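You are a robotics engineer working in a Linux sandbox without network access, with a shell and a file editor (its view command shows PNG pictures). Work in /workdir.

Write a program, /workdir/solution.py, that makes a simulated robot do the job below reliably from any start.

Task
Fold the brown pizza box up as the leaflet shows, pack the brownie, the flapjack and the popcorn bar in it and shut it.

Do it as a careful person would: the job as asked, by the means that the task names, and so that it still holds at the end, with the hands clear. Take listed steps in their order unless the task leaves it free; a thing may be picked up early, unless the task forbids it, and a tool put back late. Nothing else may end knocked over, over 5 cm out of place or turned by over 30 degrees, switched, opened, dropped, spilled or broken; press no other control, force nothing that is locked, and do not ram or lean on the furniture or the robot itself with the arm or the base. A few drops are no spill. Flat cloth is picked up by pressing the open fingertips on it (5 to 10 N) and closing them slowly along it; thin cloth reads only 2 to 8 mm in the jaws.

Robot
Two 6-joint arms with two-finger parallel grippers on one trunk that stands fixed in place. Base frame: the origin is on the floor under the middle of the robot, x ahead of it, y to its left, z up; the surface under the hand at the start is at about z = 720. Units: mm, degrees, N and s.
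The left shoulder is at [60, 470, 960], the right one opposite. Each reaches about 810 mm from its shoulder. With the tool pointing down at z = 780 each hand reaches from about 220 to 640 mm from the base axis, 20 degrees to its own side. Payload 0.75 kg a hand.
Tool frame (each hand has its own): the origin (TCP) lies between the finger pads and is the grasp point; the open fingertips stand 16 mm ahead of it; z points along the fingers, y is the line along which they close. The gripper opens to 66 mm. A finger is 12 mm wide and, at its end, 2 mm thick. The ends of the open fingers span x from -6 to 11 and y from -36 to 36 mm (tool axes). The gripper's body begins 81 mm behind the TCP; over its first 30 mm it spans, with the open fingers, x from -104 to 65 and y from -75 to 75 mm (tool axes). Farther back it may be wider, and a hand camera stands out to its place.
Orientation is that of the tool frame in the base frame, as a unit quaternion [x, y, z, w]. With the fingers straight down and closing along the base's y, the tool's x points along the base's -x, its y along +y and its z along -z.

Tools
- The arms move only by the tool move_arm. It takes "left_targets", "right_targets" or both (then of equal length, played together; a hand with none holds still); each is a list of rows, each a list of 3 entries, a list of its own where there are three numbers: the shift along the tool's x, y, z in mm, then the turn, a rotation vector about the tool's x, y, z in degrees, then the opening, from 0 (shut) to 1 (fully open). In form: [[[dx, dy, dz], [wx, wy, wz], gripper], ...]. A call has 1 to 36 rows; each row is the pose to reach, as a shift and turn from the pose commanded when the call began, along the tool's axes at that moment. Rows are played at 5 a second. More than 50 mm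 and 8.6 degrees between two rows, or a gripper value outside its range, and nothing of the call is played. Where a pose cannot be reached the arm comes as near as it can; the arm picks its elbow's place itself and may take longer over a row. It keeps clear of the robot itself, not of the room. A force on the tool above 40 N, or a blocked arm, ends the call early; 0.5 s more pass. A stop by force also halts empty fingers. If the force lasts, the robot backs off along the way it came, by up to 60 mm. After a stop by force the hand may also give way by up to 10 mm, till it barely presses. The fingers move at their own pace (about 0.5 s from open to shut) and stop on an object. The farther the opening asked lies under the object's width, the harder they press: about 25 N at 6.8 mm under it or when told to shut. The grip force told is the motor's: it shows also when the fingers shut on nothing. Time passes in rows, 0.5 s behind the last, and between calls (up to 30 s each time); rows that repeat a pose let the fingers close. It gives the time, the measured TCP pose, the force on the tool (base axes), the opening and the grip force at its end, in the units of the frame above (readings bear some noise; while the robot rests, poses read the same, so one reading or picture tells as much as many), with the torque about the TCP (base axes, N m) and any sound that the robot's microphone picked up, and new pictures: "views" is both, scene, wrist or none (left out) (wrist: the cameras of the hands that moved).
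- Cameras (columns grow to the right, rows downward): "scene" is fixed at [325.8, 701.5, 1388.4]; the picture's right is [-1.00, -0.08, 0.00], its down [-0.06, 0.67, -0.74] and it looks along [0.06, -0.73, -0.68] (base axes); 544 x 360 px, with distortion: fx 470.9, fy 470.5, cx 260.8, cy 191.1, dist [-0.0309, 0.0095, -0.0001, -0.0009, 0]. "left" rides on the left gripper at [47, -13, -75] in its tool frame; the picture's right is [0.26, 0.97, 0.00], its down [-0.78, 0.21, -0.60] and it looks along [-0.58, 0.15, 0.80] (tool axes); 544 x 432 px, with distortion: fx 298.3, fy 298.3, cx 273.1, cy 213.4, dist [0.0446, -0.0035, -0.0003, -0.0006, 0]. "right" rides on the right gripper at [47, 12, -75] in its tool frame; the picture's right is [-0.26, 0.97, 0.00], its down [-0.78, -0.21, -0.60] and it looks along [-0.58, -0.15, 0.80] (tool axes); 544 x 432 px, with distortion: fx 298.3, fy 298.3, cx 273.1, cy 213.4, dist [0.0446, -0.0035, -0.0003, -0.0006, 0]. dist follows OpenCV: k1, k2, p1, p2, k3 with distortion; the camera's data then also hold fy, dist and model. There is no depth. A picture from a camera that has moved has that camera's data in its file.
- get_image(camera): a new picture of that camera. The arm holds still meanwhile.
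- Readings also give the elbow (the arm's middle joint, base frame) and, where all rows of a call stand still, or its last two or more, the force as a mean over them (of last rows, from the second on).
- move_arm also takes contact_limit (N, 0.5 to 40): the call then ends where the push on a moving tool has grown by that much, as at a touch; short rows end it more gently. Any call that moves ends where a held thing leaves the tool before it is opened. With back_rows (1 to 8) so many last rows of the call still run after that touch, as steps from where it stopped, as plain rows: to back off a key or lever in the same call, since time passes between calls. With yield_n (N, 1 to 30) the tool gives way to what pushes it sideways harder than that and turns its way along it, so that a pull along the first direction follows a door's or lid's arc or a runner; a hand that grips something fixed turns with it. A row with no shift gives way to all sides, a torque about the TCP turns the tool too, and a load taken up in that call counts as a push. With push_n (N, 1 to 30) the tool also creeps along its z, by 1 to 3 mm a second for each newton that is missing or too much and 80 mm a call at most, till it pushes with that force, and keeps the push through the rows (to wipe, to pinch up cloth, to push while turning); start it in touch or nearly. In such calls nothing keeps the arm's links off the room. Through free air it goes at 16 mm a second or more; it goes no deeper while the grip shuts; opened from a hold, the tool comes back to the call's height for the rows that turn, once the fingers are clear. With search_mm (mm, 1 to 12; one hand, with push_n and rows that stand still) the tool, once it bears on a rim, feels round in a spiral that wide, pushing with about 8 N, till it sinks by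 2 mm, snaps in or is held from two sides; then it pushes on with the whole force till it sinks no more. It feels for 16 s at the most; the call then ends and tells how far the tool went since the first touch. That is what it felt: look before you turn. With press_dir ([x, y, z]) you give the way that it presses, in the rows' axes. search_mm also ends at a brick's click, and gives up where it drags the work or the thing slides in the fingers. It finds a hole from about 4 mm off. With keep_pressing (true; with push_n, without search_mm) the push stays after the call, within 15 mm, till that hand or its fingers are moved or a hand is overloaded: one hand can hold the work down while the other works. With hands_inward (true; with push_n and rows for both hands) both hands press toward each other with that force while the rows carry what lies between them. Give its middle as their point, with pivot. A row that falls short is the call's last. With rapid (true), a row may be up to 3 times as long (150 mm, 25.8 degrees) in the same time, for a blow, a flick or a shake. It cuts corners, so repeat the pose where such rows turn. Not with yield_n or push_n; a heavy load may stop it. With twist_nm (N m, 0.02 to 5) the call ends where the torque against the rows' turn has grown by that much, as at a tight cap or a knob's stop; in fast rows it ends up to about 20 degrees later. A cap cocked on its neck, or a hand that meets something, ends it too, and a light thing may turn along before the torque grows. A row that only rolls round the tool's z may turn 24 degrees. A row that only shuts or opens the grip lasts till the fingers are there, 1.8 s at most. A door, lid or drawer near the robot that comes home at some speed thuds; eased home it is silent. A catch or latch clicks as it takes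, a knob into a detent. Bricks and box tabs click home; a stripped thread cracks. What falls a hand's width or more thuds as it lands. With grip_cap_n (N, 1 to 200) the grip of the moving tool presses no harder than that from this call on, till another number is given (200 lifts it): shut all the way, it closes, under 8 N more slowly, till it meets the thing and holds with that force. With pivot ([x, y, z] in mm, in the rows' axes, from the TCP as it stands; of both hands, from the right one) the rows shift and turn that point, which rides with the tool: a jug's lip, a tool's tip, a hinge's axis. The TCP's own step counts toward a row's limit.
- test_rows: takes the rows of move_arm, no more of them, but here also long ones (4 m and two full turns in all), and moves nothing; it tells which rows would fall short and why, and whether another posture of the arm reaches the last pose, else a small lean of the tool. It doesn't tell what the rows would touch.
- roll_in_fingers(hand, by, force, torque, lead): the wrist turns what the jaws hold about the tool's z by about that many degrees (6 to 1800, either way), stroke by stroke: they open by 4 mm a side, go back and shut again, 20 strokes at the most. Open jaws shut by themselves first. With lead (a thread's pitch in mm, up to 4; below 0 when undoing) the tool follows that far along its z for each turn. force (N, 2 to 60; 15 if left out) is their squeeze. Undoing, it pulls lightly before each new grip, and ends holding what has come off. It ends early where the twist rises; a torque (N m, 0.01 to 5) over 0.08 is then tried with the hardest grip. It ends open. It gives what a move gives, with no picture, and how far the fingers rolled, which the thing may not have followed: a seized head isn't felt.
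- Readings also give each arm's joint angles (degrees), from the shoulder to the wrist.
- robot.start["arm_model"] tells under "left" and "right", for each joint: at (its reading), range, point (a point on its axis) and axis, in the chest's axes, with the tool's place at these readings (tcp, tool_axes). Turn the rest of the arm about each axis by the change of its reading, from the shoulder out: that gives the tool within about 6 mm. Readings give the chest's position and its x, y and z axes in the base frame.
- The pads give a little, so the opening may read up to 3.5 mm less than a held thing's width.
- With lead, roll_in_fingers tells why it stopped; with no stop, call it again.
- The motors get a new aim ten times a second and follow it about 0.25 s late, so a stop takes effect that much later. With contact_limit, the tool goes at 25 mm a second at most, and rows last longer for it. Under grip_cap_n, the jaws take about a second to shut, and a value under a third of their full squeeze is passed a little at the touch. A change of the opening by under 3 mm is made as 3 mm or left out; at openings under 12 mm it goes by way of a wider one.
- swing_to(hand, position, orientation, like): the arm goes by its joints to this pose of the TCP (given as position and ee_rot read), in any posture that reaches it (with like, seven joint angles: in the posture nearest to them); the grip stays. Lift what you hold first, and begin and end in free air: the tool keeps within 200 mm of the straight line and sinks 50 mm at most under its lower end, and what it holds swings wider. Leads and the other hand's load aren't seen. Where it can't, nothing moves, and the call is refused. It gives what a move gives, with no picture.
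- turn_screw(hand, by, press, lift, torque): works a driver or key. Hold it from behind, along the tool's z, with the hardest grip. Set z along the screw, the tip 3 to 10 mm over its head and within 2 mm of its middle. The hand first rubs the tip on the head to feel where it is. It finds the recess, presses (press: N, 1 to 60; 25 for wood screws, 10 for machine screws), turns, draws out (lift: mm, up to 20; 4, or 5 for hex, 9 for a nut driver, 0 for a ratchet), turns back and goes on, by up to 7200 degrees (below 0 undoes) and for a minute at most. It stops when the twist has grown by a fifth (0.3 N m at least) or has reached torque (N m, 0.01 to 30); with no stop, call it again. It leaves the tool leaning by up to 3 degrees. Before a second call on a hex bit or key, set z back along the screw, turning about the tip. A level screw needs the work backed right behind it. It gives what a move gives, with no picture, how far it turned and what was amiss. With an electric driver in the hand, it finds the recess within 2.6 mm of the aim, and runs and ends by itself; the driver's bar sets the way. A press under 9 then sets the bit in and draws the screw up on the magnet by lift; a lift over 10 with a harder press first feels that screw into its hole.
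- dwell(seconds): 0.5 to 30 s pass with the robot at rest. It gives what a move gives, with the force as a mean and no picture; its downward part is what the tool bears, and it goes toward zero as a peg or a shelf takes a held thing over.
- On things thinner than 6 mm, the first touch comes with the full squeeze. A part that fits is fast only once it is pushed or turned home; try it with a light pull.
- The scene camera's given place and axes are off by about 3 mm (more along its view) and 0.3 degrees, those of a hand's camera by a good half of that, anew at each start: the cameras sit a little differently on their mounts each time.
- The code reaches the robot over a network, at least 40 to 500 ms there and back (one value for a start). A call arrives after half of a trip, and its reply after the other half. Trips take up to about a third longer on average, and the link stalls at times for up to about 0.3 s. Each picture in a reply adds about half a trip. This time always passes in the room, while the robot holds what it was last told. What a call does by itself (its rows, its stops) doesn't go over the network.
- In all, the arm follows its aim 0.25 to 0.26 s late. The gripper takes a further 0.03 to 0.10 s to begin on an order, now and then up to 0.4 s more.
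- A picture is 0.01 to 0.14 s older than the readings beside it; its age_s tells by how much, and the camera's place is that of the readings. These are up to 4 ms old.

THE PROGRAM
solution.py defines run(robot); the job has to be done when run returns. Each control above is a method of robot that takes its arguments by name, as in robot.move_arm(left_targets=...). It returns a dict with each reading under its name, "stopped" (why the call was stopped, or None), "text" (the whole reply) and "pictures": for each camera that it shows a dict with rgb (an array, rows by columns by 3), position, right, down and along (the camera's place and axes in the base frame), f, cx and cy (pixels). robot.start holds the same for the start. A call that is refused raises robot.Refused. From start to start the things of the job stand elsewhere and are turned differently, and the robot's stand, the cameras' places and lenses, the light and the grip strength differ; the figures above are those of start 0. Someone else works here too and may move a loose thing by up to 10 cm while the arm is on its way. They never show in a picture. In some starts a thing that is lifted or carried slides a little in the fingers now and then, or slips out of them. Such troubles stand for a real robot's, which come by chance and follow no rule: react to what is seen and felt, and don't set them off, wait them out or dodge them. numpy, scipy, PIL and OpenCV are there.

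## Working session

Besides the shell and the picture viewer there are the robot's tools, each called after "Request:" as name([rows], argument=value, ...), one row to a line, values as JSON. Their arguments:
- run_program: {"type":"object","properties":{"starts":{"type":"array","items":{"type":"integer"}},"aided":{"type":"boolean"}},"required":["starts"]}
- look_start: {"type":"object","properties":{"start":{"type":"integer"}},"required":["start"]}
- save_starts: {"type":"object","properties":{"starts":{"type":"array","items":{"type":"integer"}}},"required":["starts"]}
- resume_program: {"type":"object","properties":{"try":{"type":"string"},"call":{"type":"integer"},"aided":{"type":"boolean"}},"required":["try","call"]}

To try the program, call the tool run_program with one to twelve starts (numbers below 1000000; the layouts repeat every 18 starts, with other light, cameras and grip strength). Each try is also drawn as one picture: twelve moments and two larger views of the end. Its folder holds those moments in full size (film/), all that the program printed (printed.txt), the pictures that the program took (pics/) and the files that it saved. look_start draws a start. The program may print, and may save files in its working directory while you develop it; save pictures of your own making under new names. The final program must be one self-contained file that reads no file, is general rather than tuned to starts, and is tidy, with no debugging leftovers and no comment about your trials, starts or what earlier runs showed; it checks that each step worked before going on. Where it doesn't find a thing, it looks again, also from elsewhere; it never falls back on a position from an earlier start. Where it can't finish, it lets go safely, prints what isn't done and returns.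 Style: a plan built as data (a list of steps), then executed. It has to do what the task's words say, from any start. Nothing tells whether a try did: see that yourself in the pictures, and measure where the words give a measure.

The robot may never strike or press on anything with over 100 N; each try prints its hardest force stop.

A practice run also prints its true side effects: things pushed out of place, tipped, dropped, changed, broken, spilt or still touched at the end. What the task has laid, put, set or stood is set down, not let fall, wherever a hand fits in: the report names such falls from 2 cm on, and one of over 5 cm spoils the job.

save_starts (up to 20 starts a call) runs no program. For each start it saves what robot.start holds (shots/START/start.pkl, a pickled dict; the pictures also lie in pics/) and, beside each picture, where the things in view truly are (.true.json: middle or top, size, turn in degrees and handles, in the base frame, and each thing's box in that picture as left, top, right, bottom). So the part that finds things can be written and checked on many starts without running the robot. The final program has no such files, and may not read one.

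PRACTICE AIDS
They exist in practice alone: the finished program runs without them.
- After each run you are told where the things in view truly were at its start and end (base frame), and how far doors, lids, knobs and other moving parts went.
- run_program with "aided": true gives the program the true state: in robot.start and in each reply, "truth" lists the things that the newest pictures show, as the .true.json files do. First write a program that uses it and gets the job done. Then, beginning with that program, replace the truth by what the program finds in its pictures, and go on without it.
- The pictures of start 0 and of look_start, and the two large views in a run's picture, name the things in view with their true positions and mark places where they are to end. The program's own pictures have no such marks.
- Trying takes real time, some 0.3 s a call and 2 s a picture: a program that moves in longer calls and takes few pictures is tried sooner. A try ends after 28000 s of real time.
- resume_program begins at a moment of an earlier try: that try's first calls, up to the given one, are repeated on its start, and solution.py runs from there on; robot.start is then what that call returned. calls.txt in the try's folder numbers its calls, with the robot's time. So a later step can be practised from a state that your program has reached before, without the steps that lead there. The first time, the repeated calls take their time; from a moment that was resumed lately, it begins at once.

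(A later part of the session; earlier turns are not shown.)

```bash
cd /workdir && X="LIMIT=100*60" python3 dev/mk.py aided 0 15 && (OMP_NUM_THREADS=1 timeout 550 python3 tmp/dry2.py 2 > tmp/dry.out 2>&1 &) ; cat src/p9_job.py; cat dev/hook.py dev/aided.py dev/tail.py; ls dev
```

```text
# ------------------------------------------------------------------ the job

BEST_PLACE = vec(375, -50, 182)
LOOKOUTS = [{"left": vec(340, 230, 950), "right": vec(330, -150, 960)},
            {"right": vec(360, -260, 990), "left": vec(380, 140, 980)},
            {"left": vec(310, 340, 980), "right": vec(300, -40, 980)}]
FIRST_LOOKS = [("right", (0, 130, 0), 170, -60), ("right", (0, 40, 0), 130, 80), ("right", (-20, 120, 0), 90, 10),
               ("left", (0, -90, 0), 160, -90), ("left", (0, -110, 0), 110, -10), ("left", (0, -120, 0), 80, -140)]


class Job:
    """Carries out manoeuvres: chooses how, brings the box and the hands into place, and looks."""

    def __init__(self, robot):
        self.rig, self.room, self.release = Rig(robot), None, {}
        self.bars = self.rig.bars

    @property
    def box(self):
        return self.rig.tracker.box

    def obstacles(self, box, manoeuvre=Manoeuvre):
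        """The points that the whole arm keeps clear of, and those that the fingers may touch."""
        solid, touchable = [self.room.points], [box_points(box.folded(manoeuvre.giving_way))]
        (touchable if manoeuvre.away else solid).extend(fill(bar.top, 12) for bar in self.bars.values())
        return np.vstack(solid), np.vstack(touchable)

    def choose(self, manoeuvre, box, enough=1.0, least=0.0, other=()):
        """The first way with enough ease, else the easiest."""
        obstacles, best, least = self.obstacles(box, manoeuvre), None, max(least, manoeuvre.least_ease)
        for number, (hand, how) in enumerate(manoeuvre.choices(box)):
            if manoeuvre.failed.count(number) > 1:
                continue
            poses, hold = manoeuvre.poses(box, *how), None
            ease = self.room.ease(self.rig.arms[hand], poses, *obstacles, other, least)
            holder = manoeuvre.holder(other_hand(hand))
            if ease > least and holder:
                swept = np.vstack([arm_points(hand, pose) for pose in some(poses)])
                hold = self.choose(holder, box, enough, least, swept)
                ease = min(ease, hold.ease) if hold else least
            if ease > least:
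                best, least = Way(number, ease, hand, how, hold), ease
                if ease >= enough:
                    break
        return best

    def leeway(self, manoeuvre, places):
        """For each place of the box, the most degrees that a way of doing it leaves to the joints' limits."""
        box, best = self.box, {}
        turns = np.array([turn(Z, yaw - box.yaw) for yaw in places[:, 2]])
        solid, card = self.obstacles(box, manoeuvre)
        origins = np.c_[places[:, :2], np.full(len(places), TABLE_Z)]
        for hand, how in manoeuvre.choices(box):
            poses = manoeuvre.poses(box, *how)
            away, poses = poses[:manoeuvre.away], some(poses[manoeuvre.away:])
            if (not away or self.room.ease(self.rig.arms[hand], away, solid, card) > 0.5) and all(
                    clearance(hand, pose, card, fingers=False) > 4 for pose in poses):
                leeway = self.rig.arms[hand].leeway(
                    [Pose(origins + turns @ (pose.pos - box.origin), turns @ pose.rot, 0) for pose in poses])
                best[hand] = np.maximum(leeway, best.get(hand, 0))
        for hand, holder in ((hand, manoeuvre.holder(other_hand(hand))) for hand in best):
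            if holder:
                best[hand] = np.minimum(best[hand], self.leeway(holder, places))
        return np.max([np.zeros(len(places)), *best.values()], 0)

    def places_for(self, manoeuvre, sides):
        """Places of the box at which the manoeuvre may be possible, the most promising first."""
        box, weights = self.box, (1.3, 1, 3)
        yaws = range(152, 213, 6) if sides else [box.yaw]
        places = np.array(list(product(np.arange(self.room.least_x, 500, 12), range(-270, 51, 20), yaws)))
        leeway = np.minimum(self.leeway(manoeuvre, places),
                            self.leeway(Clamp(HANDS, sides) if sides else Drag(), places))
        gaps = self.room.gaps(box, places)
        costs = (np.linalg.norm((places - BEST_PLACE) * weights, axis=1) + 12 * np.maximum(12 - leeway, 0)
                 + 0.2 * np.linalg.norm((places - box.state[:3]) * weights, axis=1) + 6 * np.maximum(25 - gaps, 0))
        costs[(leeway < 8 * manoeuvre.least_ease) | (gaps < 10)] = np.inf
        while costs.min() < np.inf:
            best = costs.argmin()
            yield places[best]
            costs += np.maximum(45 - np.linalg.norm((places - places[best]) * weights, axis=1), 0)
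            costs[best] = np.inf

    def mover_to(self, place, sides):
        """The manoeuvre that slides the box there past other things, or None."""
        box = self.box
        least_gap = min(self.room.gaps(box, [box.state[:3]])[0] - 3, 8)
        for bow in ((0, 0, 0), (0, -25, 0), (-25, 0, 0), (-35, -50, 0)):
            stops = [(box.state[:3] + place) / 2 + bow, place]
            mover = Carry(sides, stops) if sides else Drag(stops)
            if (self.room.gaps(box, [stage.state[:3] for stage in slide(box, stops)]).min() > least_gap
                    and self.choose(mover, box)):
                return mover
        return None

    def make_room(self, manoeuvre):
        """Slides the box to a good place at which the manoeuvre can be done."""
        sides = [side for side in ("far side", "near side") if self.box[side] > 60]
        best, ease = None, 1.2 * manoeuvre.least_ease
        for place in islice(self.places_for(manoeuvre, sides), 60):
            mover = self.mover_to(place, sides)
            way = mover and self.choose(manoeuvre, slide(self.box, [place])[-1], 0.9, ease)
            if way:
                best, ease = mover, way.ease
                if ease >= 0.9:
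                    break
        if best:
            self.attempt(best)
        return bool(best)

    def astray(self):
        """Whether the box has crept too near the table's edge or other things."""
        return self.box.origin[0] < self.room.least_x - 10 or self.room.gaps(self.box, [self.box.state[:3]])[0] < 7

    def travel(self, hand, goal):
        """Takes a hand through free air, parking the other if that is in the way."""
        if self.rig.arms[hand].pose.rows_to(goal, 0.1) == 1:
            return
        other = self.rig.arms[other_hand(hand)]
        fixed = np.vstack(self.obstacles(self.box))
        points = np.vstack([fixed, arm_points(other.hand, other.pose)])
        clear = clearance(hand, goal, arm_points(other.hand, other.pose)) > 12
        way = route(self.rig.arms[hand], goal, points) if clear else None
        if way is None:
            aside = route(other, parked(other.hand), np.vstack([fixed, arm_points(hand, self.rig.arms[hand].pose)]))
            way = route(self.rig.arms[hand], goal, np.vstack([fixed, arm_points(other.hand, parked(other.hand))]))
            if not (aside and way):
                raise Trouble(f"the {hand} hand finds no free way")
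            self.rig.move({other.hand: aside}, free=True)
        self.rig.move({hand: way}, free=True, grip_cap_n=200)

    def visit(self, look):
        """The view that this look gives, in a list; none if the hand cannot get there."""
        way = self.choose(look, self.box)
        with suppress(Trouble):
            if way:
                self.travel(look.hand, look.poses(self.box, *way.how)[0])
                return self.rig.views(look.hand)
        return []

    def survey(self):
        """Finds the blank and what stands around it, from one lookout or the next."""
        views = self.rig.views(*CAMERAS)
        for lookout in LOOKOUTS:
            with suppress(Trouble):
                self.rig.tracker.forget()
                self.bars.clear()
                for hand, place in lookout.items():
                    self.rig.swing(hand, place, hand_rot(90, 15))
                return self.explore(self.rig.views("right", "left", "scene") + views)
        raise Trouble("the blank, the leaflet and the bars are not all to be seen")

    def explore(self, views):
        """Looks at the blank from several sides, which also tells how far the arms' readings are off."""
        if not self.rig.tracker.locate(views[:1], {}, 10, blank_candidates(views[0])):
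            raise Trouble("the blank is not to be seen")
        self.furnish(views)
        for hand, point, height, toward in FIRST_LOOKS:
            seen = self.visit(Look.along(hand, self.box.to_base(point), height, toward))
            if seen:
                self.look(["scene"] * (height > 150), {}, 0.1, seen)
        if not self.furnish(views + self.visit(Look.along("left", self.bars["flapjack"].origin, 150, -20))):
            raise Trouble("the leaflet or the tray is not to be seen")

    def furnish(self, views):
        """Puts the leaflet and the tray with its bars into the room; tells whether they showed clearly."""
        views = [self.rig.tracker.prepare(view) for view in views]
        leaflet, leaflet_score = LEAFLET.find(views, vec(self.box.origin[0] + 310, self.box.origin[1], -90), 300, 30)[0]
        tray, tray_score = TRAY.find(views, vec(440, 220, 0), 300, 180)[0]
        self.room = Room([fill(placed(PAGE, leaflet), 15), fill(placed(TRAY_RIM * (1, 1, -0.4), tray), 12)], self.box)
        for name, shift in ON_TRAY.items():
            self.bars[name] = Bar(vec(*placed(shift, tray)[:2], tray[2]), BAR_COLOURS[name],
                                  [view for view in views if view.name == "left"])
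        return min(leaflet_score, tray_score) > 0.45

    def look(self, cameras, ranges, slid=36, earlier=()):
        """Finds the box anew. Where that fails, it looks from elsewhere and searches farther."""
        rig = self.rig
        if rig.tracker.locate([*earlier, *rig.views(*cameras)], ranges, slid):
            return
        rig.move({hand: [raised(hand, arm.pose, 150)] for hand, arm in rig.arms.items()}, pace=20, free=True)
        for hand, toward in (("left", -70), ("right", 60), ("left", -10), ("right", 0)):
            seen = self.visit(Look.along(hand, self.box.origin, 210, toward))
            if seen and rig.tracker.locate(seen + rig.views(other_hand(hand), "scene"), ranges, 125):
                return
        raise Trouble("the box is not to be found")

    def find_bar(self, name, sure=0.65):
        """Finds a bar near where it was, else farther off and from other sides."""
        bar, uncovered = self.bars[name], self.rig.tracker.prepare
        if bar.locate(uncovered(*self.rig.views("left")), 30, sure):
            return
        for toward, more in ((-20, 0.1), (-100, 0.05), (60, 0), (-160, -0.05), (-20, -0.12)):
            for view in self.visit(Look.along("left", bar.origin, 200, toward)):
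                if bar.locate(uncovered(view), 170, sure + more):
                    return
        raise Trouble(f"the {name} is not to be found")

    def attempt(self, manoeuvre):
        way = self.choose(manoeuvre, self.box)
        if manoeuvre.wants_room and (way is None or self.astray()) and self.make_room(manoeuvre):
            return
        if way is None:
            manoeuvre.settle_for_less()
            return
        other = other_hand(way.hand)
        holder, poses = manoeuvre.holder(other), manoeuvre.poses(self.box, *way.how)
        stations = {other: holder.poses(self.box, *way.hold.how)[0]} if way.hold else {}
        stations[way.hand] = poses[0]
        idle = arm_points(other, self.rig.arms[other].pose)
        if not way.hold and min(clearance(way.hand, pose, idle) for pose in poses) < 40:
            self.travel(other, parked(other))
        for station in stations.items():
            self.travel(*station)
        manoeuvre.aim(self, list(stations))
        aimed = manoeuvre.poses(self.box, *way.how)[1]
        if np.linalg.norm(aimed.pos - poses[1].pos) > 10 or aimed.rot[:, 0] @ poses[1].rot[:, 0] < cos(8):
            return
        for station in stations.items():
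            self.travel(*station)
        angles, failed = self.box.state[3:], manoeuvre.failed
        manoeuvre.failed += (way.number,)
        if way.hold:
            holder.perform(self, other, way.hold.how)
        manoeuvre.perform(self, way.hand, way.how)
        if max(self.box.state[3:] - angles) > 5:
            manoeuvre.failed = failed

    def finish(self, hand, way, ranges, second_look=None):
        """Withdraws both hands and sees where the box is and where, within these ranges, its hinges are."""
        self.rig.move({hand: way}, pace=14, free=True)
        if self.release:
            self.rig.move(self.release, pace=20, free=True)
        hands, self.release = [hand, *self.release], {}
        views = self.rig.views(*hands) + (self.visit(second_look) if second_look else [])
        self.look(["scene"], ranges, earlier=views)

    def let_go(self):
        """Stops pressing, frees what the jaws hold and lifts both hands clear."""
        self.release = {}
        for hand, arm in sorted(self.rig.arms.items(), key=lambda item: item[1].pose.push.any()):
            for outward in (0, 15, 30):
                with suppress(Trouble):
                    width = self.rig.measured(hand).opening
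                    loose = arm.pose.but(outward * X, min(width + 10 * (width > 1), FULL_OPEN), (0, 0, 0))
                    up = raised(hand, loose, 130)
                    self.rig.move({hand: [loose] * 3 + [up, up.but(opening=FULL_OPEN)]},
                                  pace=12, free=True, checked=False, grip_cap_n=200)
                    break

    def carry_out(self, manoeuvres):
        """Attempts the first of the manoeuvres that is not done, until the last one is."""
        while not manoeuvres[-1].done(self):
            manoeuvre = next(manoeuvre for manoeuvre in manoeuvres if not manoeuvre.done(self))
            if manoeuvre.tries == 0:
                raise Trouble("every try has failed")
            manoeuvre.tries -= 1
            try:
                self.attempt(manoeuvre)
            except Trouble:
                manoeuvre.recover(self)


def build_plan():
    """The steps in their order: what each is to achieve, and the manoeuvres that lead there."""
    return [
        ("fold the far side up", [Swivel(), Crease(["far side"], 12), Side("far side", 85.5, 151)]),
        ("fold the near side up", [Crease(["near side"], 12), Side("near side", 85.5, 149)]),
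        ("fold the far back ear in", [Ear("far back ear", 86, 169)]),
        ("fold the near back ear in", [Ear("near back ear", 86, 169)]),
        ("fold the far front ear in", [Ear("far front ear", 81, 159)]),
        ("fold the near front ear in", [Ear("near front ear", 81, 160)]),
        ("fold the front up, over and down", [Crease(["top", "inner"], 10), Lock(), Square()]),
        ("fold the far wing in", [Crease(["far wing"], 89)]),
        ("fold the near wing in", [Crease(["near wing"], 89)]),
        ("fold the flap in", [Crease(["flap"], 72, 149)]),
        ("fold the back wall up", [Ear("far back ear", 79, 169), Ear("near back ear", 79, 169), Prise(), Lid()]),
        ("pack the brownie", [Nudge("brownie"), Pack("brownie", 56)]),
        ("pack the flapjack", [Nudge("flapjack"), Pack("flapjack", 7)]),
        ("pack the popcorn bar", [Nudge("popcorn bar"), Pack("popcorn bar", -41)]),
        ("shut the lid", [Shut()]),
    ]


def run(robot):
    job, plan = Job(robot), build_plan()
    try:
        job.survey()
        while plan:
            job.carry_out(plan[0][1])
            plan.pop(0)
        print("The box is folded, packed and shut.")
    except Trouble as trouble:
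        job.let_go()
        print(f"Stopped because {trouble}. Not done: {'; '.join(goal for goal, _ in plan)}.")

# ---- development recorder
import pickle, time, traceback
np.set_printoptions(precision=1, suppress=True, linewidth=200)
def LOG(*a):
    with open('log.txt','a') as f: print(*a,file=f)
SH={'front wall':'front','wall top':'top','inner wall':'inner','back wall':'back','lid':'lid','lid flap':'flap','right side':'near side','right front ear':'near front ear','right back ear':'near back ear','right lid wing':'near wing','left side':'far side','left front ear':'far front ear','left back ear':'far back ear','left lid wing':'far wing'}
def ABB(n): return ''.join(w[0] for w in n.split()).upper() if ' ' in n else n
class Rec:
    tag=''; watch=None
    def __init__(s,robot):
        s.r=robot; s.start=robot.start; s.Refused=robot.Refused; s.n=0; s.rig=None; s.ang={}; s.box=None; s.things={}; s.last_full=0; s.note('start',robot.start,{})
    def note(s,name,r,k):
        o=''
        for p in r.get('pictures',{}).values(): p['n']=s.n
        if 'left_position' in r: s.last_full=s.n
        for t in r.get('pictures') and r.get('truth') or []: s.things[t['name']]=t
        if r.get('pictures') and r.get('truth'):
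            T={t['name'][16:]:t for t in r['truth'] if t['name'].startswith('brown p')}
            if '' in T: o=f"TRUE {T['']['centre']} {T['']['yaw']%360} t{T['']['tilt']} "; s.box=vec(*T['']['centre'][:2],T['']['yaw']%360)
            for n,t in T.items():
                if n in SH: s.ang[SH[n]]=t['now']
            o+=' '.join(f"{ABB(SH[n])}={t['now']:.0f}" for n,t in T.items() if n in SH and abs(t['now'])>.6)
        e=''; want={}
        for h in HANDS:
            if h+'_targets' in k and s.rig:
                a=s.rig.arms[h]; B=s.rig.tracker.box.axes; want[h]=(a.command,a.joints,a.sense,a.droop.copy(),a.pose.push)
                m=a.measured(r); tz=vec(*[min((m.pos+m.rot@vec(x,sg*m.opening/2,z))[2]-720 for x,z in((-1.6,16.3),(8,16.9))) for sg in(-1,1)])
                if tz.max()<8: e+=f"z{tz} "
                e+=f"{h[0]}{len(k[h+'_targets'])}: e{(a.measured(r).pos-a.pose.pos)@B} F{(vec(*r[h+'_wrist_force'])@B).round()} T{(vec(*r[h+'_torque'])@m.rot)[0]:.2f} g{r[h+'_grip_width']}/{r[h+'_gripper_force']} "
        extra=[l for l in r.get('text','').split('\n') if l and not l.startswith(('left_','right_','chest','time','left joints','right joints','taken','stops so'))]
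        LOG(s.n,f"t{r.get('time',0):.0f}",Rec.tag,name[:3],e,o,('!! '+str(extra)[:200]) if r.get('stopped') or extra else '')
        d=dict(r,tag=Rec.tag,n=s.n,want=want,pictures={c:dict(p,rgb=None) for c,p in r.get('pictures',{}).items()},track=s.rig.tracker.state.copy() if s.rig else None)
        with open('log.pkl','ab') as f: pickle.dump(d,f)
        for c,p in r.get('pictures',{}).items(): cv2.imwrite(f'{c}_{s.n:03d}_{Rec.tag.replace(" ","")}.jpg',p['rgb'][...,::-1],[1,98,cv2.IMWRITE_JPEG_SAMPLING_FACTOR,cv2.IMWRITE_JPEG_SAMPLING_FACTOR_444])
    def __getattr__(s,name):
        def call(**k):
            if name=='move_arm' and Rec.watch: k['views']=Rec.watch
            r=getattr(s.r,name)(**k); s.n+=1; s.note(name,r,k); return r
        return call
def EST(tr): b=tr.box; return f"EST {b.state[:3]} "+' '.join(f"{ABB(p.name)}={b[p.name]:.0f}" for p in PANELS[1:] if abs(b[p.name])>.6)
_reaches=Arm.reaches
def reaches_logged(self,pose):
    ok=_reaches(self,pose)
    if not ok: Arm.last_miss=(Rec.tag,self.hand,np.degrees(self.readings_for(pose)))
    return ok
Arm.reaches=reaches_logged

_move=Rig.move; WATCH=None
def move_watched(self,paths,**k):
    global MOST_ROWS
    if WATCH and not k.get('free') and (max(map(len,paths.values()))>4 or Rec.tag=='s6' and 'left' in paths): MOST_ROWS,Rec.watch=WATCH
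    try: return _move(self,paths,**k)
    finally: MOST_ROWS,Rec.watch=36,None
Rig.move=move_watched

# ---- development logging (the truth is only written down)
def DUMP(f,**d):
    with open(f,'ab') as f: pickle.dump(d,f)
def OUT(*a):
    LOG('==',*a)
    with open('out.txt','a') as f: print(*a,file=f)
REC=[]; T0=time.time(); LIMIT=75*60; WATCHES={}; BY={}
_View=View.__init__
def view_init(s,name,reply):
    if name in reply.get('pictures',{}): _View(s,name,reply); s.n=reply['pictures'][name].get('n',0); s.base=REC[0].last_full
View.__init__=view_init
_locate=Tracker.locate
def locate_logged(tr,views,ranges,slid,guesses=()):
    rec=REC[0]; pri=tr.state.copy(),tr.spread.copy(); t=time.process_time(); ok=_locate(tr,views,ranges,slid,guesses); f,n=tr.support(views).sum(1)
    LOG('     ',rec.looks,EST(tr),f'sup {f/(n+1e-9):.2f}/{n:.0f} {time.process_time()-t:.1f}s')
    if not ok: OUT(f'LOST@{rec.looks}/{slid}')
    DUMP('looks.pkl',views=[(v.name,v.n,v.base) for v in views],ranges=ranges,slid=slid,prior=pri,post=(tr.state.copy(),tr.spread.copy()),ang=dict(rec.ang),box=rec.box,mounts=tr.mounts,tag=Rec.tag,ok=ok,bars={n:b.place for n,b in rec.rig.bars.items()}); rec.looks+=1
    return ok
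Tracker.locate=locate_logged
_blocate=Bar.locate
def blocate(b,view,reach,sure=.7):
    p=b.place; ok=_blocate(b,view,reach,sure); (LOG if ok else OUT)('bar',view.n,reach,ok,p,b.place-p,'%.2f'%b.sureness(view,b.place)); return ok
Bar.locate=blocate
_find=Pattern.find
def pfind(s,*a):
    r=_find(s,*a)
    if s in(TRAY,LEAFLET): LOG('tray' if s is TRAY else 'leaflet',r[0][0],'%.2f'%r[0][1])
    return r
Pattern.find=pfind
_attempt=Job.attempt
def attempt_logged(job,m):
    r=job.rig.robot; n=r.n; before=dict(r.ang); old=job.box; tr=job.rig.tracker; t=time.process_time()
    if time.time()-T0>LIMIT: raise KeyError('time')
    DUMP('states.pkl',call=r.last_full,tag=Rec.tag,track=(tr.state,tr.spread,tr.mounts),arms={h:(a.droop,a.sense,a.command,a.joints,a.most_force,vars(a.pose)) for h,a in job.rig.arms.items()},room=vars(job.room),bars={k:(b.place,b.likeness.keywords['colour']) for k,b in job.bars.items()},ang=r.ang)
    try: _attempt(job,m)
    except Trouble as e:
        OUT(n,'!',e)
        if 'no room' in str(e) and m.tries<7: raise KeyError('no room')
        raise
    B=job.box; ch=[p.name for p in PANELS[1:] if abs(r.ang.get(p.name,0)-before.get(p.name,0))>2.5 or abs(B[p.name]-old[p.name])>6]
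    OUT(n,type(m).__name__,*[B.state[:3].round()]*hasattr(m,'stops'),' '.join(f'{ABB(k)}={B[k]:.0f}'+(f'/{r.ang[k]:.0f}' if k in r.ang and abs(r.ang[k]-B[k])>2.5 else '') for k in ch),*[B.to_box(m.bar.origin)[:2].round()] if isinstance(m,Pack) else [])
Job.attempt=attempt_logged
def run(robot):
    cv2.setNumThreads(1); rec=Rec(robot); REC.append(rec); rec.looks=0; job=Job(rec); rec.rig=job.rig; Rec.tag='survey'; plan=build_plan()
    if RESUME:
        d=pickle.loads(RESUME); tr=job.rig.tracker; tr.state,tr.spread,tr.mounts=d['track']; rec.ang={**d['ang'],**rec.ang}; job.room=Room.__new__(Room); vars(job.room).update(d['room'])
        for h,a in job.rig.arms.items(): a.droop,a.sense,a.command,a.joints,a.most_force,p=d['arms'][h]; a.pose=Pose(**p)
        job.bars.update({k:Bar(*b,[]) for k,b in d['bars'].items()}); job.look(CAMERAS,{})
    else: job.survey()
    for i in range(*STEPS):
        globals()['WATCH']=WATCHES.get(i)
        Rec.tag=f's{i}'; OUT(f'STEP {i} t{job.rig.reply["time"]:.0f}')
        try: job.carry_out(plan[i][1])
        except Trouble as e: OUT('FAILED',i,e); print('FAILED',i); job.let_go(); break
    OUT(f'END t{job.rig.reply["time"]:.0f} cpu{time.process_time():.0f}')
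_run=run
def run(robot):
    try: _run(robot)
    except Exception as e: LOG('EXC',traceback.format_exc()[-600:],getattr(Arm,'last_miss','')); print('EXC',str(e)[:80],getattr(Arm,'last_miss',''))
aided.py
e1.py
e2.py
e3.py
e4.py
e5.py
e6.py
e7.py
e8.py
flat0.py
hook.py
kin0.py
lib0.py
lib1.py
loc.py
lock.py
mk.py
oracle.py
pinch.py
replay.py
room.py
room2.py
rp.py
sim.py
st.py
tail.py
x0.py
```

```bash
cd /workdir && sed -n 1,420p src/p7_fold.py
```

```text
# -------------------------------------------------------------- manoeuvres

def rest_angle(bent):
    """The angle that a crease springs back to."""
    return max(0.6 * (bent - 14), 0)


Way = namedtuple("Way", "number ease hand how hold")
OWN_SIDE = {"left": -90, "right": 90}


def between(keys, step):
    """Rows of angles that lead from key to key, by at most this step."""
    keys = np.array(keys, float)
    return np.vstack([keys[0]] + [np.linspace(a, b, int(np.ceil(abs(b - a).max() / step)) + 1)[1:]
                                  for a, b in zip(keys, keys[1:])])


def slide(box, stops):
    """The box on its way from place (x, y, yaw) to place."""
    return [Box(np.r_[stage / (1, 1, 6), box.state[3:]])
            for stage in between(np.array([box.state[:3], *stops]) * (1, 1, 6), 22)]


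def letting_go(hand, pose):
    loose = pose.but(push=(0, 0, 0))
    up = raised(hand, loose.but(opening=30), 105)
    return [loose, loose.but(2 * Z), loose.but(2 * Z, opening=30), up, up.but(opening=FULL_OPEN)]


def other_hand(hand):
    return HANDS[hand == "left"]


class Manoeuvre:
    """A piece of work for one hand, which can be done in several ways.

    choices() lists the ways, best first; poses() gives the poses of one of them, beginning with the
    one from which the hand looks. All but the first `away` of them go with the box.
    """
    tries, away, failed, wants_room, least_ease, giving_way = 9, 0, (), True, 0.5, {}

    def holder(self, hand):
        """How this other hand holds the box meanwhile, if it has to."""
        return None

    def ranges(self, box):
        """The angles between which the hinges that it moves may end."""
        return {}

    def aim(self, job, hands):
        job.look(hands, {}, slid=3)

    def settle_for_less(self):
        """Where there is no room, tight ways will have to do, and those that have failed before."""
        self.failed, self.least_ease = (), self.least_ease * (1 if self.failed else 0.5)

    def recover(self, job):
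        job.let_go()
        job.look(CAMERAS, self.ranges(job.box))


class Pin(Manoeuvre):
    """Shut fingers pin the bottom to the table."""

    def __init__(self, hand, places, press=18):
        self.hand, self.places, self.press = hand, places, press

    def choices(self, box):
        away, card = OWN_SIDE[self.hand], box_points(box)
        for place, lean, off, closing in product(self.places, (20, 34), (0, 35, -35), (90, -90, 0, 180)):
            how = vec(*place, CARD), hand_rot(away + off + closing, lean, away + off)
            if clearance(self.hand, Pose.at(box, *how, 0), card[card[:, 2] > TABLE_Z + 15]) > 2:
                yield self.hand, how

    def poses(self, box, place, rot):
        down = Pose.at(box, place, rot, 0)
        return [down.but(92 * Z, opening=FULL_OPEN), down.but(17 * Z), down, down.but(push=-self.press * Z)]

    def perform(self, job, hand, how):
        _, above, *down = self.poses(job.box, *how)
        job.rig.move({hand: [above]}, pace=15, free=True)
        job.rig.move({hand: down}, pace=6)
        up = raised(hand, down[0], 105)
        job.release = {hand: [down[0], up, up.but(opening=FULL_OPEN)]}


class Clamp(Manoeuvre):
    """The fingers take a standing side by its rim, and lean it out so that its ears clear the floor."""

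    def __init__(self, hands, sides):
        self.hands, self.sides = hands, sides

    @staticmethod
    def leaning(box, side):
        return box[side] if box["inner"] > 80 else min(box[side], 81)

    def choices(self, box):
        for lean, v, hand, side, closing in product((15, 30, 42), (50, 15), self.hands, self.sides, (0, 180)):
            yield hand, (side, v * sin(OWN_SIDE[hand]), hand_rot(closing, lean, OWN_SIDE[hand]))

    def grip(self, box, side, v, rot):
        sign = np.sign(PANELS[INDEX[side]].corners[0, 0])
        return Pose.at(box, box.on_panel(side, sign * (SIDE_U + 35), v), turn(Y, sign * (86 - box[side])) @ rot, 0)

    def poses(self, box, side, *how):
        grip, leaning, upright = (self.grip(box.folded({side: angle}), side, *how)
                                  for angle in (box[side], self.leaning(box, side), 93))
        return [grip.but(65 * Z, opening=FULL_OPEN), grip.but(opening=36), grip, grip.but(push=-10 * Z),
                leaning.but(push=-10 * Z), Pose(upright.pos, grip.rot, 0, -10 * Z)]

    def perform(self, job, hand, how):
        _, around, *way, upright = self.poses(job.box, *how)
        job.rig.move({hand: [around]}, pace=15, free=True)
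        job.rig.move({hand: way}, pace=12)
        job.release = {hand: [upright] * 2 + letting_go(hand, upright)}


class Carry(Clamp):
    """Slides the box over the table by a standing side."""
    wants_room = False

    def __init__(self, sides, stops):
        super().__init__(HANDS[::-1], sides)
        self.stops = stops

    def poses(self, box, *how):
        return super().poses(box, *how)[:3] + [self.grip(stage, *how).but(Z) for stage in slide(box, self.stops)]

    def perform(self, job, hand, how):
        _, around, *way = self.poses(job.box, *how)
        job.rig.move({hand: [around]}, pace=15, free=True)
        job.rig.move({hand: way}, pace=12, carrying=True)
        job.rig.tracker.expect(slide(job.box, self.stops)[-1], [0])
        job.finish(hand, letting_go(hand, way[-1]), {})


class Look(Manoeuvre):
    """Aims a hand's camera at a point, with the fingertips at a given height above it."""

    def __init__(self, hand, target, height, rots):
        self.hand, self.target, self.height, self.rots = hand, target, height, rots

    @staticmethod
    def along(hand, target, height, toward):
        """The look about along this bearing."""
        home = bearing(SHOULDER[hand] - target)
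        return Look(hand, target, height, [hand_rot(toward + off + 90, lean, home)
                                           for lean, off in product((0, 20, 35), (0, 30, -30, 60, -60, 100, -100))])

    def choices(self, box):
        return ((self.hand, (rot,)) for rot in self.rots)

    def poses(self, box, rot):
        sight = rot @ (-0.5, 0, 1)
        return [Pose(self.target + sight * self.height / sight[2] - rot @ TIP, rot, FULL_OPEN)]


class Drag(Manoeuvre):
    """Both open fingertips press on the bottom and slide the box over the table."""
    wants_room, PRESS, OPENING = False, 13.0, FULL_OPEN

    def __init__(self, stops=()):
        self.stops = stops

    def stages(self, box):
        return slide(box, self.stops)

    def choices(self, box):
        for lean, hand, v, off, closing in product((0, 22), HANDS[::-1], (0, 40, -40), (0, 35, -35), (90, -90)):
            yield hand, (vec(0, v, CARD), hand_rot(OWN_SIDE[hand] + off + closing, lean, OWN_SIDE[hand] + off))

    def poses(self, box, tip, rot):
        return ([Pose.at(box, tip + 87 * Z, rot, FULL_OPEN)]
                + [Pose.at(stage, tip, rot, self.OPENING) for stage in self.stages(box)])

    def perform(self, job, hand, how):
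        _, *way = self.poses(job.box, *how)
        job.rig.move({hand: [way[0].but(12 * Z)]}, pace=15, free=True)
        job.rig.move({hand: [way[0], way[0].but(push=-self.PRESS * Z)]}, pace=6, hold=1)
        job.rig.move({hand: [b.but(push=self.PRESS * (0.4 * unit(b.pos - a.pos) - Z)) for a, b in zip(way, way[1:])]},
                     pace=10)
        job.rig.tracker.expect(self.stages(job.box)[-1], [0])
        job.finish(hand, [way[-1].but(push=-self.PRESS * Z), way[-1], raised(hand, way[-1], 150).but(0, FULL_OPEN)], {})


class Swivel(Drag):
    """Shut fingers push a blank that lies much askew round by its edge, while the other hand pins its middle."""
    wants_room, PRESS, OPENING = True, 6.0, 0

    def holder(self, hand):
        return Pin(hand, [(0, 0)], 5)

    @staticmethod
    def lack(box):
        return np.clip(box.yaw, 170, 206) - box.yaw

    def done(self, job):
        return abs(self.lack(job.box)) < 8 or self.tries < 4

    def stages(self, box):
        return slide(box, [box.state[:3] + (self.lack(box) + 6 * np.sign(self.lack(box))) * Z])

    def choices(self, box):
        for lean, off, closing in product((10, 25), (0, 35, -35), (90, -90)):
            yield "left", (vec(-95 * np.sign(self.lack(box)), -168, 0), hand_rot(closing, lean, OWN_SIDE["left"] + off))


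class Crease(Manoeuvre):
    """One fingertip pins the card behind a crease. The hand rolls about it and closes, so that the
    other finger takes the panel's edge up and over. Each stroke leaves the panel standing higher."""
    tries, caught, TILT, ROLL, PRESS = 28, False, 2.5, 35.0, 20.0

    def __init__(self, hinges, wanted, bend=172):
        self.hinges, self.wanted, self.bend, self.hold = hinges, wanted, bend, 20 * (len(hinges) > 1)
        first, last = (PANELS[INDEX[hinges[k]]] for k in (0, -1))
        self.out = -first.outward[-1]
        reach = (last.corners - first.corners[0]) @ self.out
        self.width = reach.max()
        self.middle = last.corners[reach > self.width - 1].mean(0) - self.width * self.out + CARD / 2 * Z

    def angle(self, box):
        return sum(box[name] for name in self.hinges)

    def start(self, box):
        """The panel counts as flat until the jaws have been felt to take its edge up."""
        return self.angle(box) * (self.angle(box) > (13 if self.caught else 28))

    def done(self, job):
        return self.angle(job.box) + job.box["front"] * ("top" in self.hinges) >= self.wanted

    def ranges(self, box):
        start, name = self.start(box), self.hinges[0]
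        if start:
            return {name: (box[name] - 10, max(start, rest_angle(self.stroke(start)[1][-1][0])) + 20)}
        return {name: (18 if self.caught and self.width < 45 else -2, max(box[name] + 15, 32))}

    def stroke(self, start):
        """How far behind the crease the pin stands, and the panel's angle, the roll and the opening in turn."""
        behind = FULL_OPEN - (4.5 if self.width > 45 else 6) - self.width * (cos(start) + 0.03 * sin(start))
        behind, roll, stages = min(behind, self.width + 10), -self.TILT, []
        end = 120 if start < 52 else self.bend
        for angle in start + np.r_[0, 0.9, 1.8, 3, 4.8, 7, 10, np.linspace(13, end - start, int(end - start) // 6)]:
            along, outward = vec(cos(angle), sin(angle)), vec(sin(angle), -cos(angle))
            edge = vec(behind, -CARD / 2) + CARD / 2 * outward + self.width * along
            if not stages:
                depth = edge @ (-sin(roll), cos(roll)) if start < 45 else 14
            if not stages or angle < 84 + max(roll for _, roll, _ in stages):
                if stages and angle - roll > 55 and depth > 10:
                    depth -= 0.55 * (angle - stages[-1][0])
                roll = np.clip(bearing(edge) - np.degrees(np.arcsin(depth / np.linalg.norm(edge))), roll, self.ROLL)
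                opening, depth = edge @ (cos(roll), sin(roll)), edge @ (-sin(roll), cos(roll))
                stages.append((angle, roll, opening - 0.1 * depth))
                if roll >= self.ROLL - 3 * (start == 0) and angle - roll < 47:
                    break
            else:
                tip = edge - depth * along
                stages.append((angle, bearing(tip), np.linalg.norm(tip)))
        return behind, stages

    def choices(self, box):
        for along, hand, flip in product((0, 20, -20, 40, -40), HANDS[::-1], (1, -1)):
            if len(self.hinges) == 1 or abs(along) <= 20:
                yield hand, (along, flip)

    def pose(self, box, how, behind, roll, opening):
        along, flip = how
        sideways = np.cross(Z, self.out)
        rot = turn(sideways, -roll) @ np.column_stack([flip * sideways, flip * self.out, -Z])
        pin = self.middle + along * sideways - behind * self.out
        return Pose.at(box, pin + opening / 2 * flip * rot[:, 1], rot, opening)

    def poses(self, box, *how):
        behind, stages = self.stroke(self.start(box))
        down = self.pose(box, how, behind, -self.TILT, FULL_OPEN)
        return ([down.but(Z * (35 + self.width * sin(min(self.angle(box), 90)))), down]
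                + [self.pose(box, how, behind, roll, opening) for _, roll, opening in stages[6:]])

    def perform(self, job, hand, how):
        box, rig, start = job.box, job.rig, self.start(job.box)
        behind, stages = self.stroke(start)
        down, out = self.poses(box, *how)[1], box.axes @ self.out
        toward = unit((SHOULDER[hand] - down.pos)[:2]) @ out[:2]
        wedging, slack = max(toward, 0) / self.ROLL, max(-toward, 0) * (start < 45)

        def pressed(angle, roll, opening, squeeze):
            """An arm presses harder of itself while it stretches, and less while it draws in."""
            inward = np.interp(angle, (25, 60, 140, 170), (0, 4, 5, 0)) if start else 6 - 2 * slack
            return self.pose(box, how, behind, roll, opening).but(
                0, max(opening - squeeze, 0), (11 * wedging * roll - 10 * slack - self.PRESS) * Z - inward * out)

        rig.move({hand: [down.but(12 * Z)]}, pace=15, free=True)
        rig.move({hand: [down, down.but(push=-self.PRESS * Z)]}, pace=6, hold=1)
        squeeze = FULL_OPEN if start == 0 else 12 if start < 45 else 4
        closing = [down.but(0, max(stages[0][2] - squeeze, 0), -(self.PRESS + 3 * slack) * Z)] * 2
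        if start < 45:
            rig.move({hand: closing + [pressed(*stage, squeeze) for stage in stages[:4]]}, grip_cap_n=6)
        if 0 < start < 45:
            squeeze = np.clip(stages[3][2] - rig.measured(hand).opening + 3, 1, 9)
        rig.move({hand: [pressed(*stage, squeeze) for stage in stages[4 * (start < 45):]]},
                 pace=6, hold=self.hold, grip_cap_n=12 if start else 8.5)
        width = rig.measured(hand).opening
        self.caught = start > 0 or (width > 35 and rig.reply[hand + "_gripper_force"] > 2)
        behind -= (stages[-1][2] - width) / 2
        back = [(roll, opening + 4) for angle, roll, opening in stages[::-2] if angle > 121] or [(stages[-1][1], width)]
        back = [self.pose(box, how, behind, *stage).but(push=8 * (wedging * stage[0] - 1) * Z)
                for stage in between(back + [(back[-1][0] - 5, FULL_OPEN)], 9)]
        rig.arms[hand].pose.opening = back[0].opening = width + 4
        aslant = Look(hand, box.to_base(self.middle - 15 * self.out), 110,
                      [self.pose(box, how, 0, roll, 0).rot for roll in (24, 30, 16, -16)])
        job.finish(hand, back + [back[-1].but(45 * Z, push=(0, 0, 0)), down.but(100 * Z)], self.ranges(box), aslant)
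        if start > max(self.wanted - 8, 66):
            self.wanted, self.hold = self.wanted - 1, self.hold + 6


class Sweep(Manoeuvre):
    """A finger takes a panel round its crease, well past the angle that it is to keep."""

    def __init__(self, name, wanted, bend):
        self.name, self.wanted, self.bend = name, wanted, bend
        self.side, self.signs = PANELS[INDEX[name]].parent, np.sign(PANELS[INDEX[name]].corners[0, :2])

    def done(self, job):
        return job.box[self.name] >= self.wanted

    def ranges(self, box):
        return {self.name: (max(box[self.name] - 25, min(box[self.name], 0) - 2), 110)}

    def second_look(self, box, hand):
        return None

    def perform(self, job, hand, how):
        start = job.box[self.name]
        above, *way = self.poses(job.box, *how)
        job.rig.move({hand: [above.but(opening=way[0].opening)] * 2 + way[:1]}, pace=15, free=True)
        self.overbend(job.rig, hand, way, start)
        back = [pose.but(push=(0, 0, 0)) for pose in way[:-9:-1]]
        up = raised(hand, back[-1], 90)
        job.finish(hand, back + [up, raised(hand, up.but(opening=FULL_OPEN), 130)], self.ranges(job.box),
                   self.second_look(job.box, hand))
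        self.wanted -= start > self.wanted - 8


class Side(Sweep):
    """The outer finger of the open hand lifts a side by its raised edge and pulls it over."""

    def holder(self, hand):
        return Pin(hand, [(-u * self.signs[0], v * sin(OWN_SIDE[hand])) for u, v in ((20, 25), (40, 45), (20, 65))])

    def ranges(self, box):
        return {**super().ranges(box), **{panel.name: (-48, 4) for panel in PANELS if panel.parent == self.name}}

    def second_look(self, box, hand):
        return Look.along(hand, box.to_base((SIDE_U * self.signs[0], 0, 25)), 125, box.yaw + 90 - 90 * self.signs[0])

    def choices(self, box):
        for tilt, hand, lean, v, closing in product((10, 0), HANDS[::-1], (10, 25), (25, 50, 0), (180, 0)):
            rot = turn(Y, tilt * self.signs[0]) @ hand_rot(closing, lean, OWN_SIDE[hand])
            yield hand, (v * sin(OWN_SIDE[hand]), rot)

    def poses(self, box, v, rot):
        out, start, poses = self.signs[0] * X, box[self.name], []
        finger = FULL_OPEN / 2 * rot[:, 1] * np.sign(rot[:, 1] @ out)
        for angle in np.linspace(start, self.bend + 3 * (start > 70), 15):
            along, inward = cos(angle) * out + sin(angle) * Z, cos(angle) * Z - sin(angle) * out
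            edge = SIDE_U * out + vec(0, v, CARD / 2) + WALL * along - CARD / 2 * inward
            depth = np.interp(angle, (50, 90, 147), (np.clip(WALL * sin(start) - 3 - 0.1 * (angle - start), 5, 15), 15, 11))
            tip = edge - depth * (cos(max(angle, 76)) * out + sin(max(angle, 76)) * Z)
            push = np.interp(angle - start, (0, 15, 90), (0, 4, 7)) * inward - 2 * (angle < 50) * along
            poses.append(Pose.at(box, tip - finger, rot, FULL_OPEN, push - np.interp(angle, (125, 144), (0, 12)) * Z))
        before = poses[0].but(14 * box.axes @ out, push=(0, 0, 0))
        return [before.but(55 * Z), before] + poses

    def overbend(self, rig, hand, way, start):
        """The ears resist the last degrees, so the finger's height is corrected, and the crease given time."""
        rig.move({hand: way}, pace=8, hold=1)
        for rows in (3, 8, 30):
            lack = np.clip((rig.measured(hand).pos - way[-1].pos)[2], 0, 5)
            rig.move({hand: [way[-1].but(push=rig.arms[hand].pose.push - lack * Z)]}, hold=rows)


class Ear(Sweep):
    """Shut fingers sweep an ear round until it nearly touches its side."""

    def holder(self, hand):
        return Clamp([hand], [self.side])

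    def choices(self, box):
        hand = "left" if self.signs[1] < 0 else "right"
        for lean, off, closing in product((8, 20, 30), (0, 40, -40), (90, -90, 0, 180)):
            yield hand, (hand_rot(OWN_SIDE[hand] + off + closing, lean, OWN_SIDE[hand] + off),)

    def poses(self, box, rot):
        section = (block((-11, 13), (-12, 12), [-6]) - TIP) @ rot.T
        poses = []
        for angle in np.linspace(box[self.name] - 16 if box[self.name] > 15 else -52, self.bend, 16):
            stage = box.folded({self.name: angle, self.side: Clamp.leaning(box, self.side)})
            rim, face = (stage.on_panel(self.name, *self.signs * (134, EAR_V + 30), above) for above in (0, 1))
            inward = face - rim
            tip = rim + 22 * rot[:, 2]
            tip -= inward * (max((section @ inward).max(), 4) + (tip - rim) @ inward + CARD / 2)
            poses.append(Pose.at(box, tip, rot, 0, inward * 1.5 * bool(poses)))
        return [poses[0].but(60 * Z, opening=FULL_OPEN)] + poses

    def overbend(self, rig, hand, way, start):
        rig.move({hand: way}, pace=8, hold=25 if start > 65 else 5)


class Lock(Manoeuvre):
    """One finger lifts the front and pushes the inner wall over and down, the other backs the front
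    wall. They then take the double wall low down and close with a lift, so that the tabs pass over
    the floor and drop into their slots."""
    latched, HINGES = False, ("front", "top", "inner")
    ARC = [(10, 32, 12), (45, 68, 14), (62, 70, 12), (76, 70, 12), (83, 84, 12), (87, 96, 22), (89, 96, 48)]
    TUCK = [(89, 96, 58, -7), (90, 80, 84, -2), (90, 68, 104, 3), (90, 68, 112, 5), (90, 90, 90, -7)]

    def holder(self, hand):
        return Pin(hand, [(u, 45) for u in (0, 35, -35)])

    def done(self, job):
```

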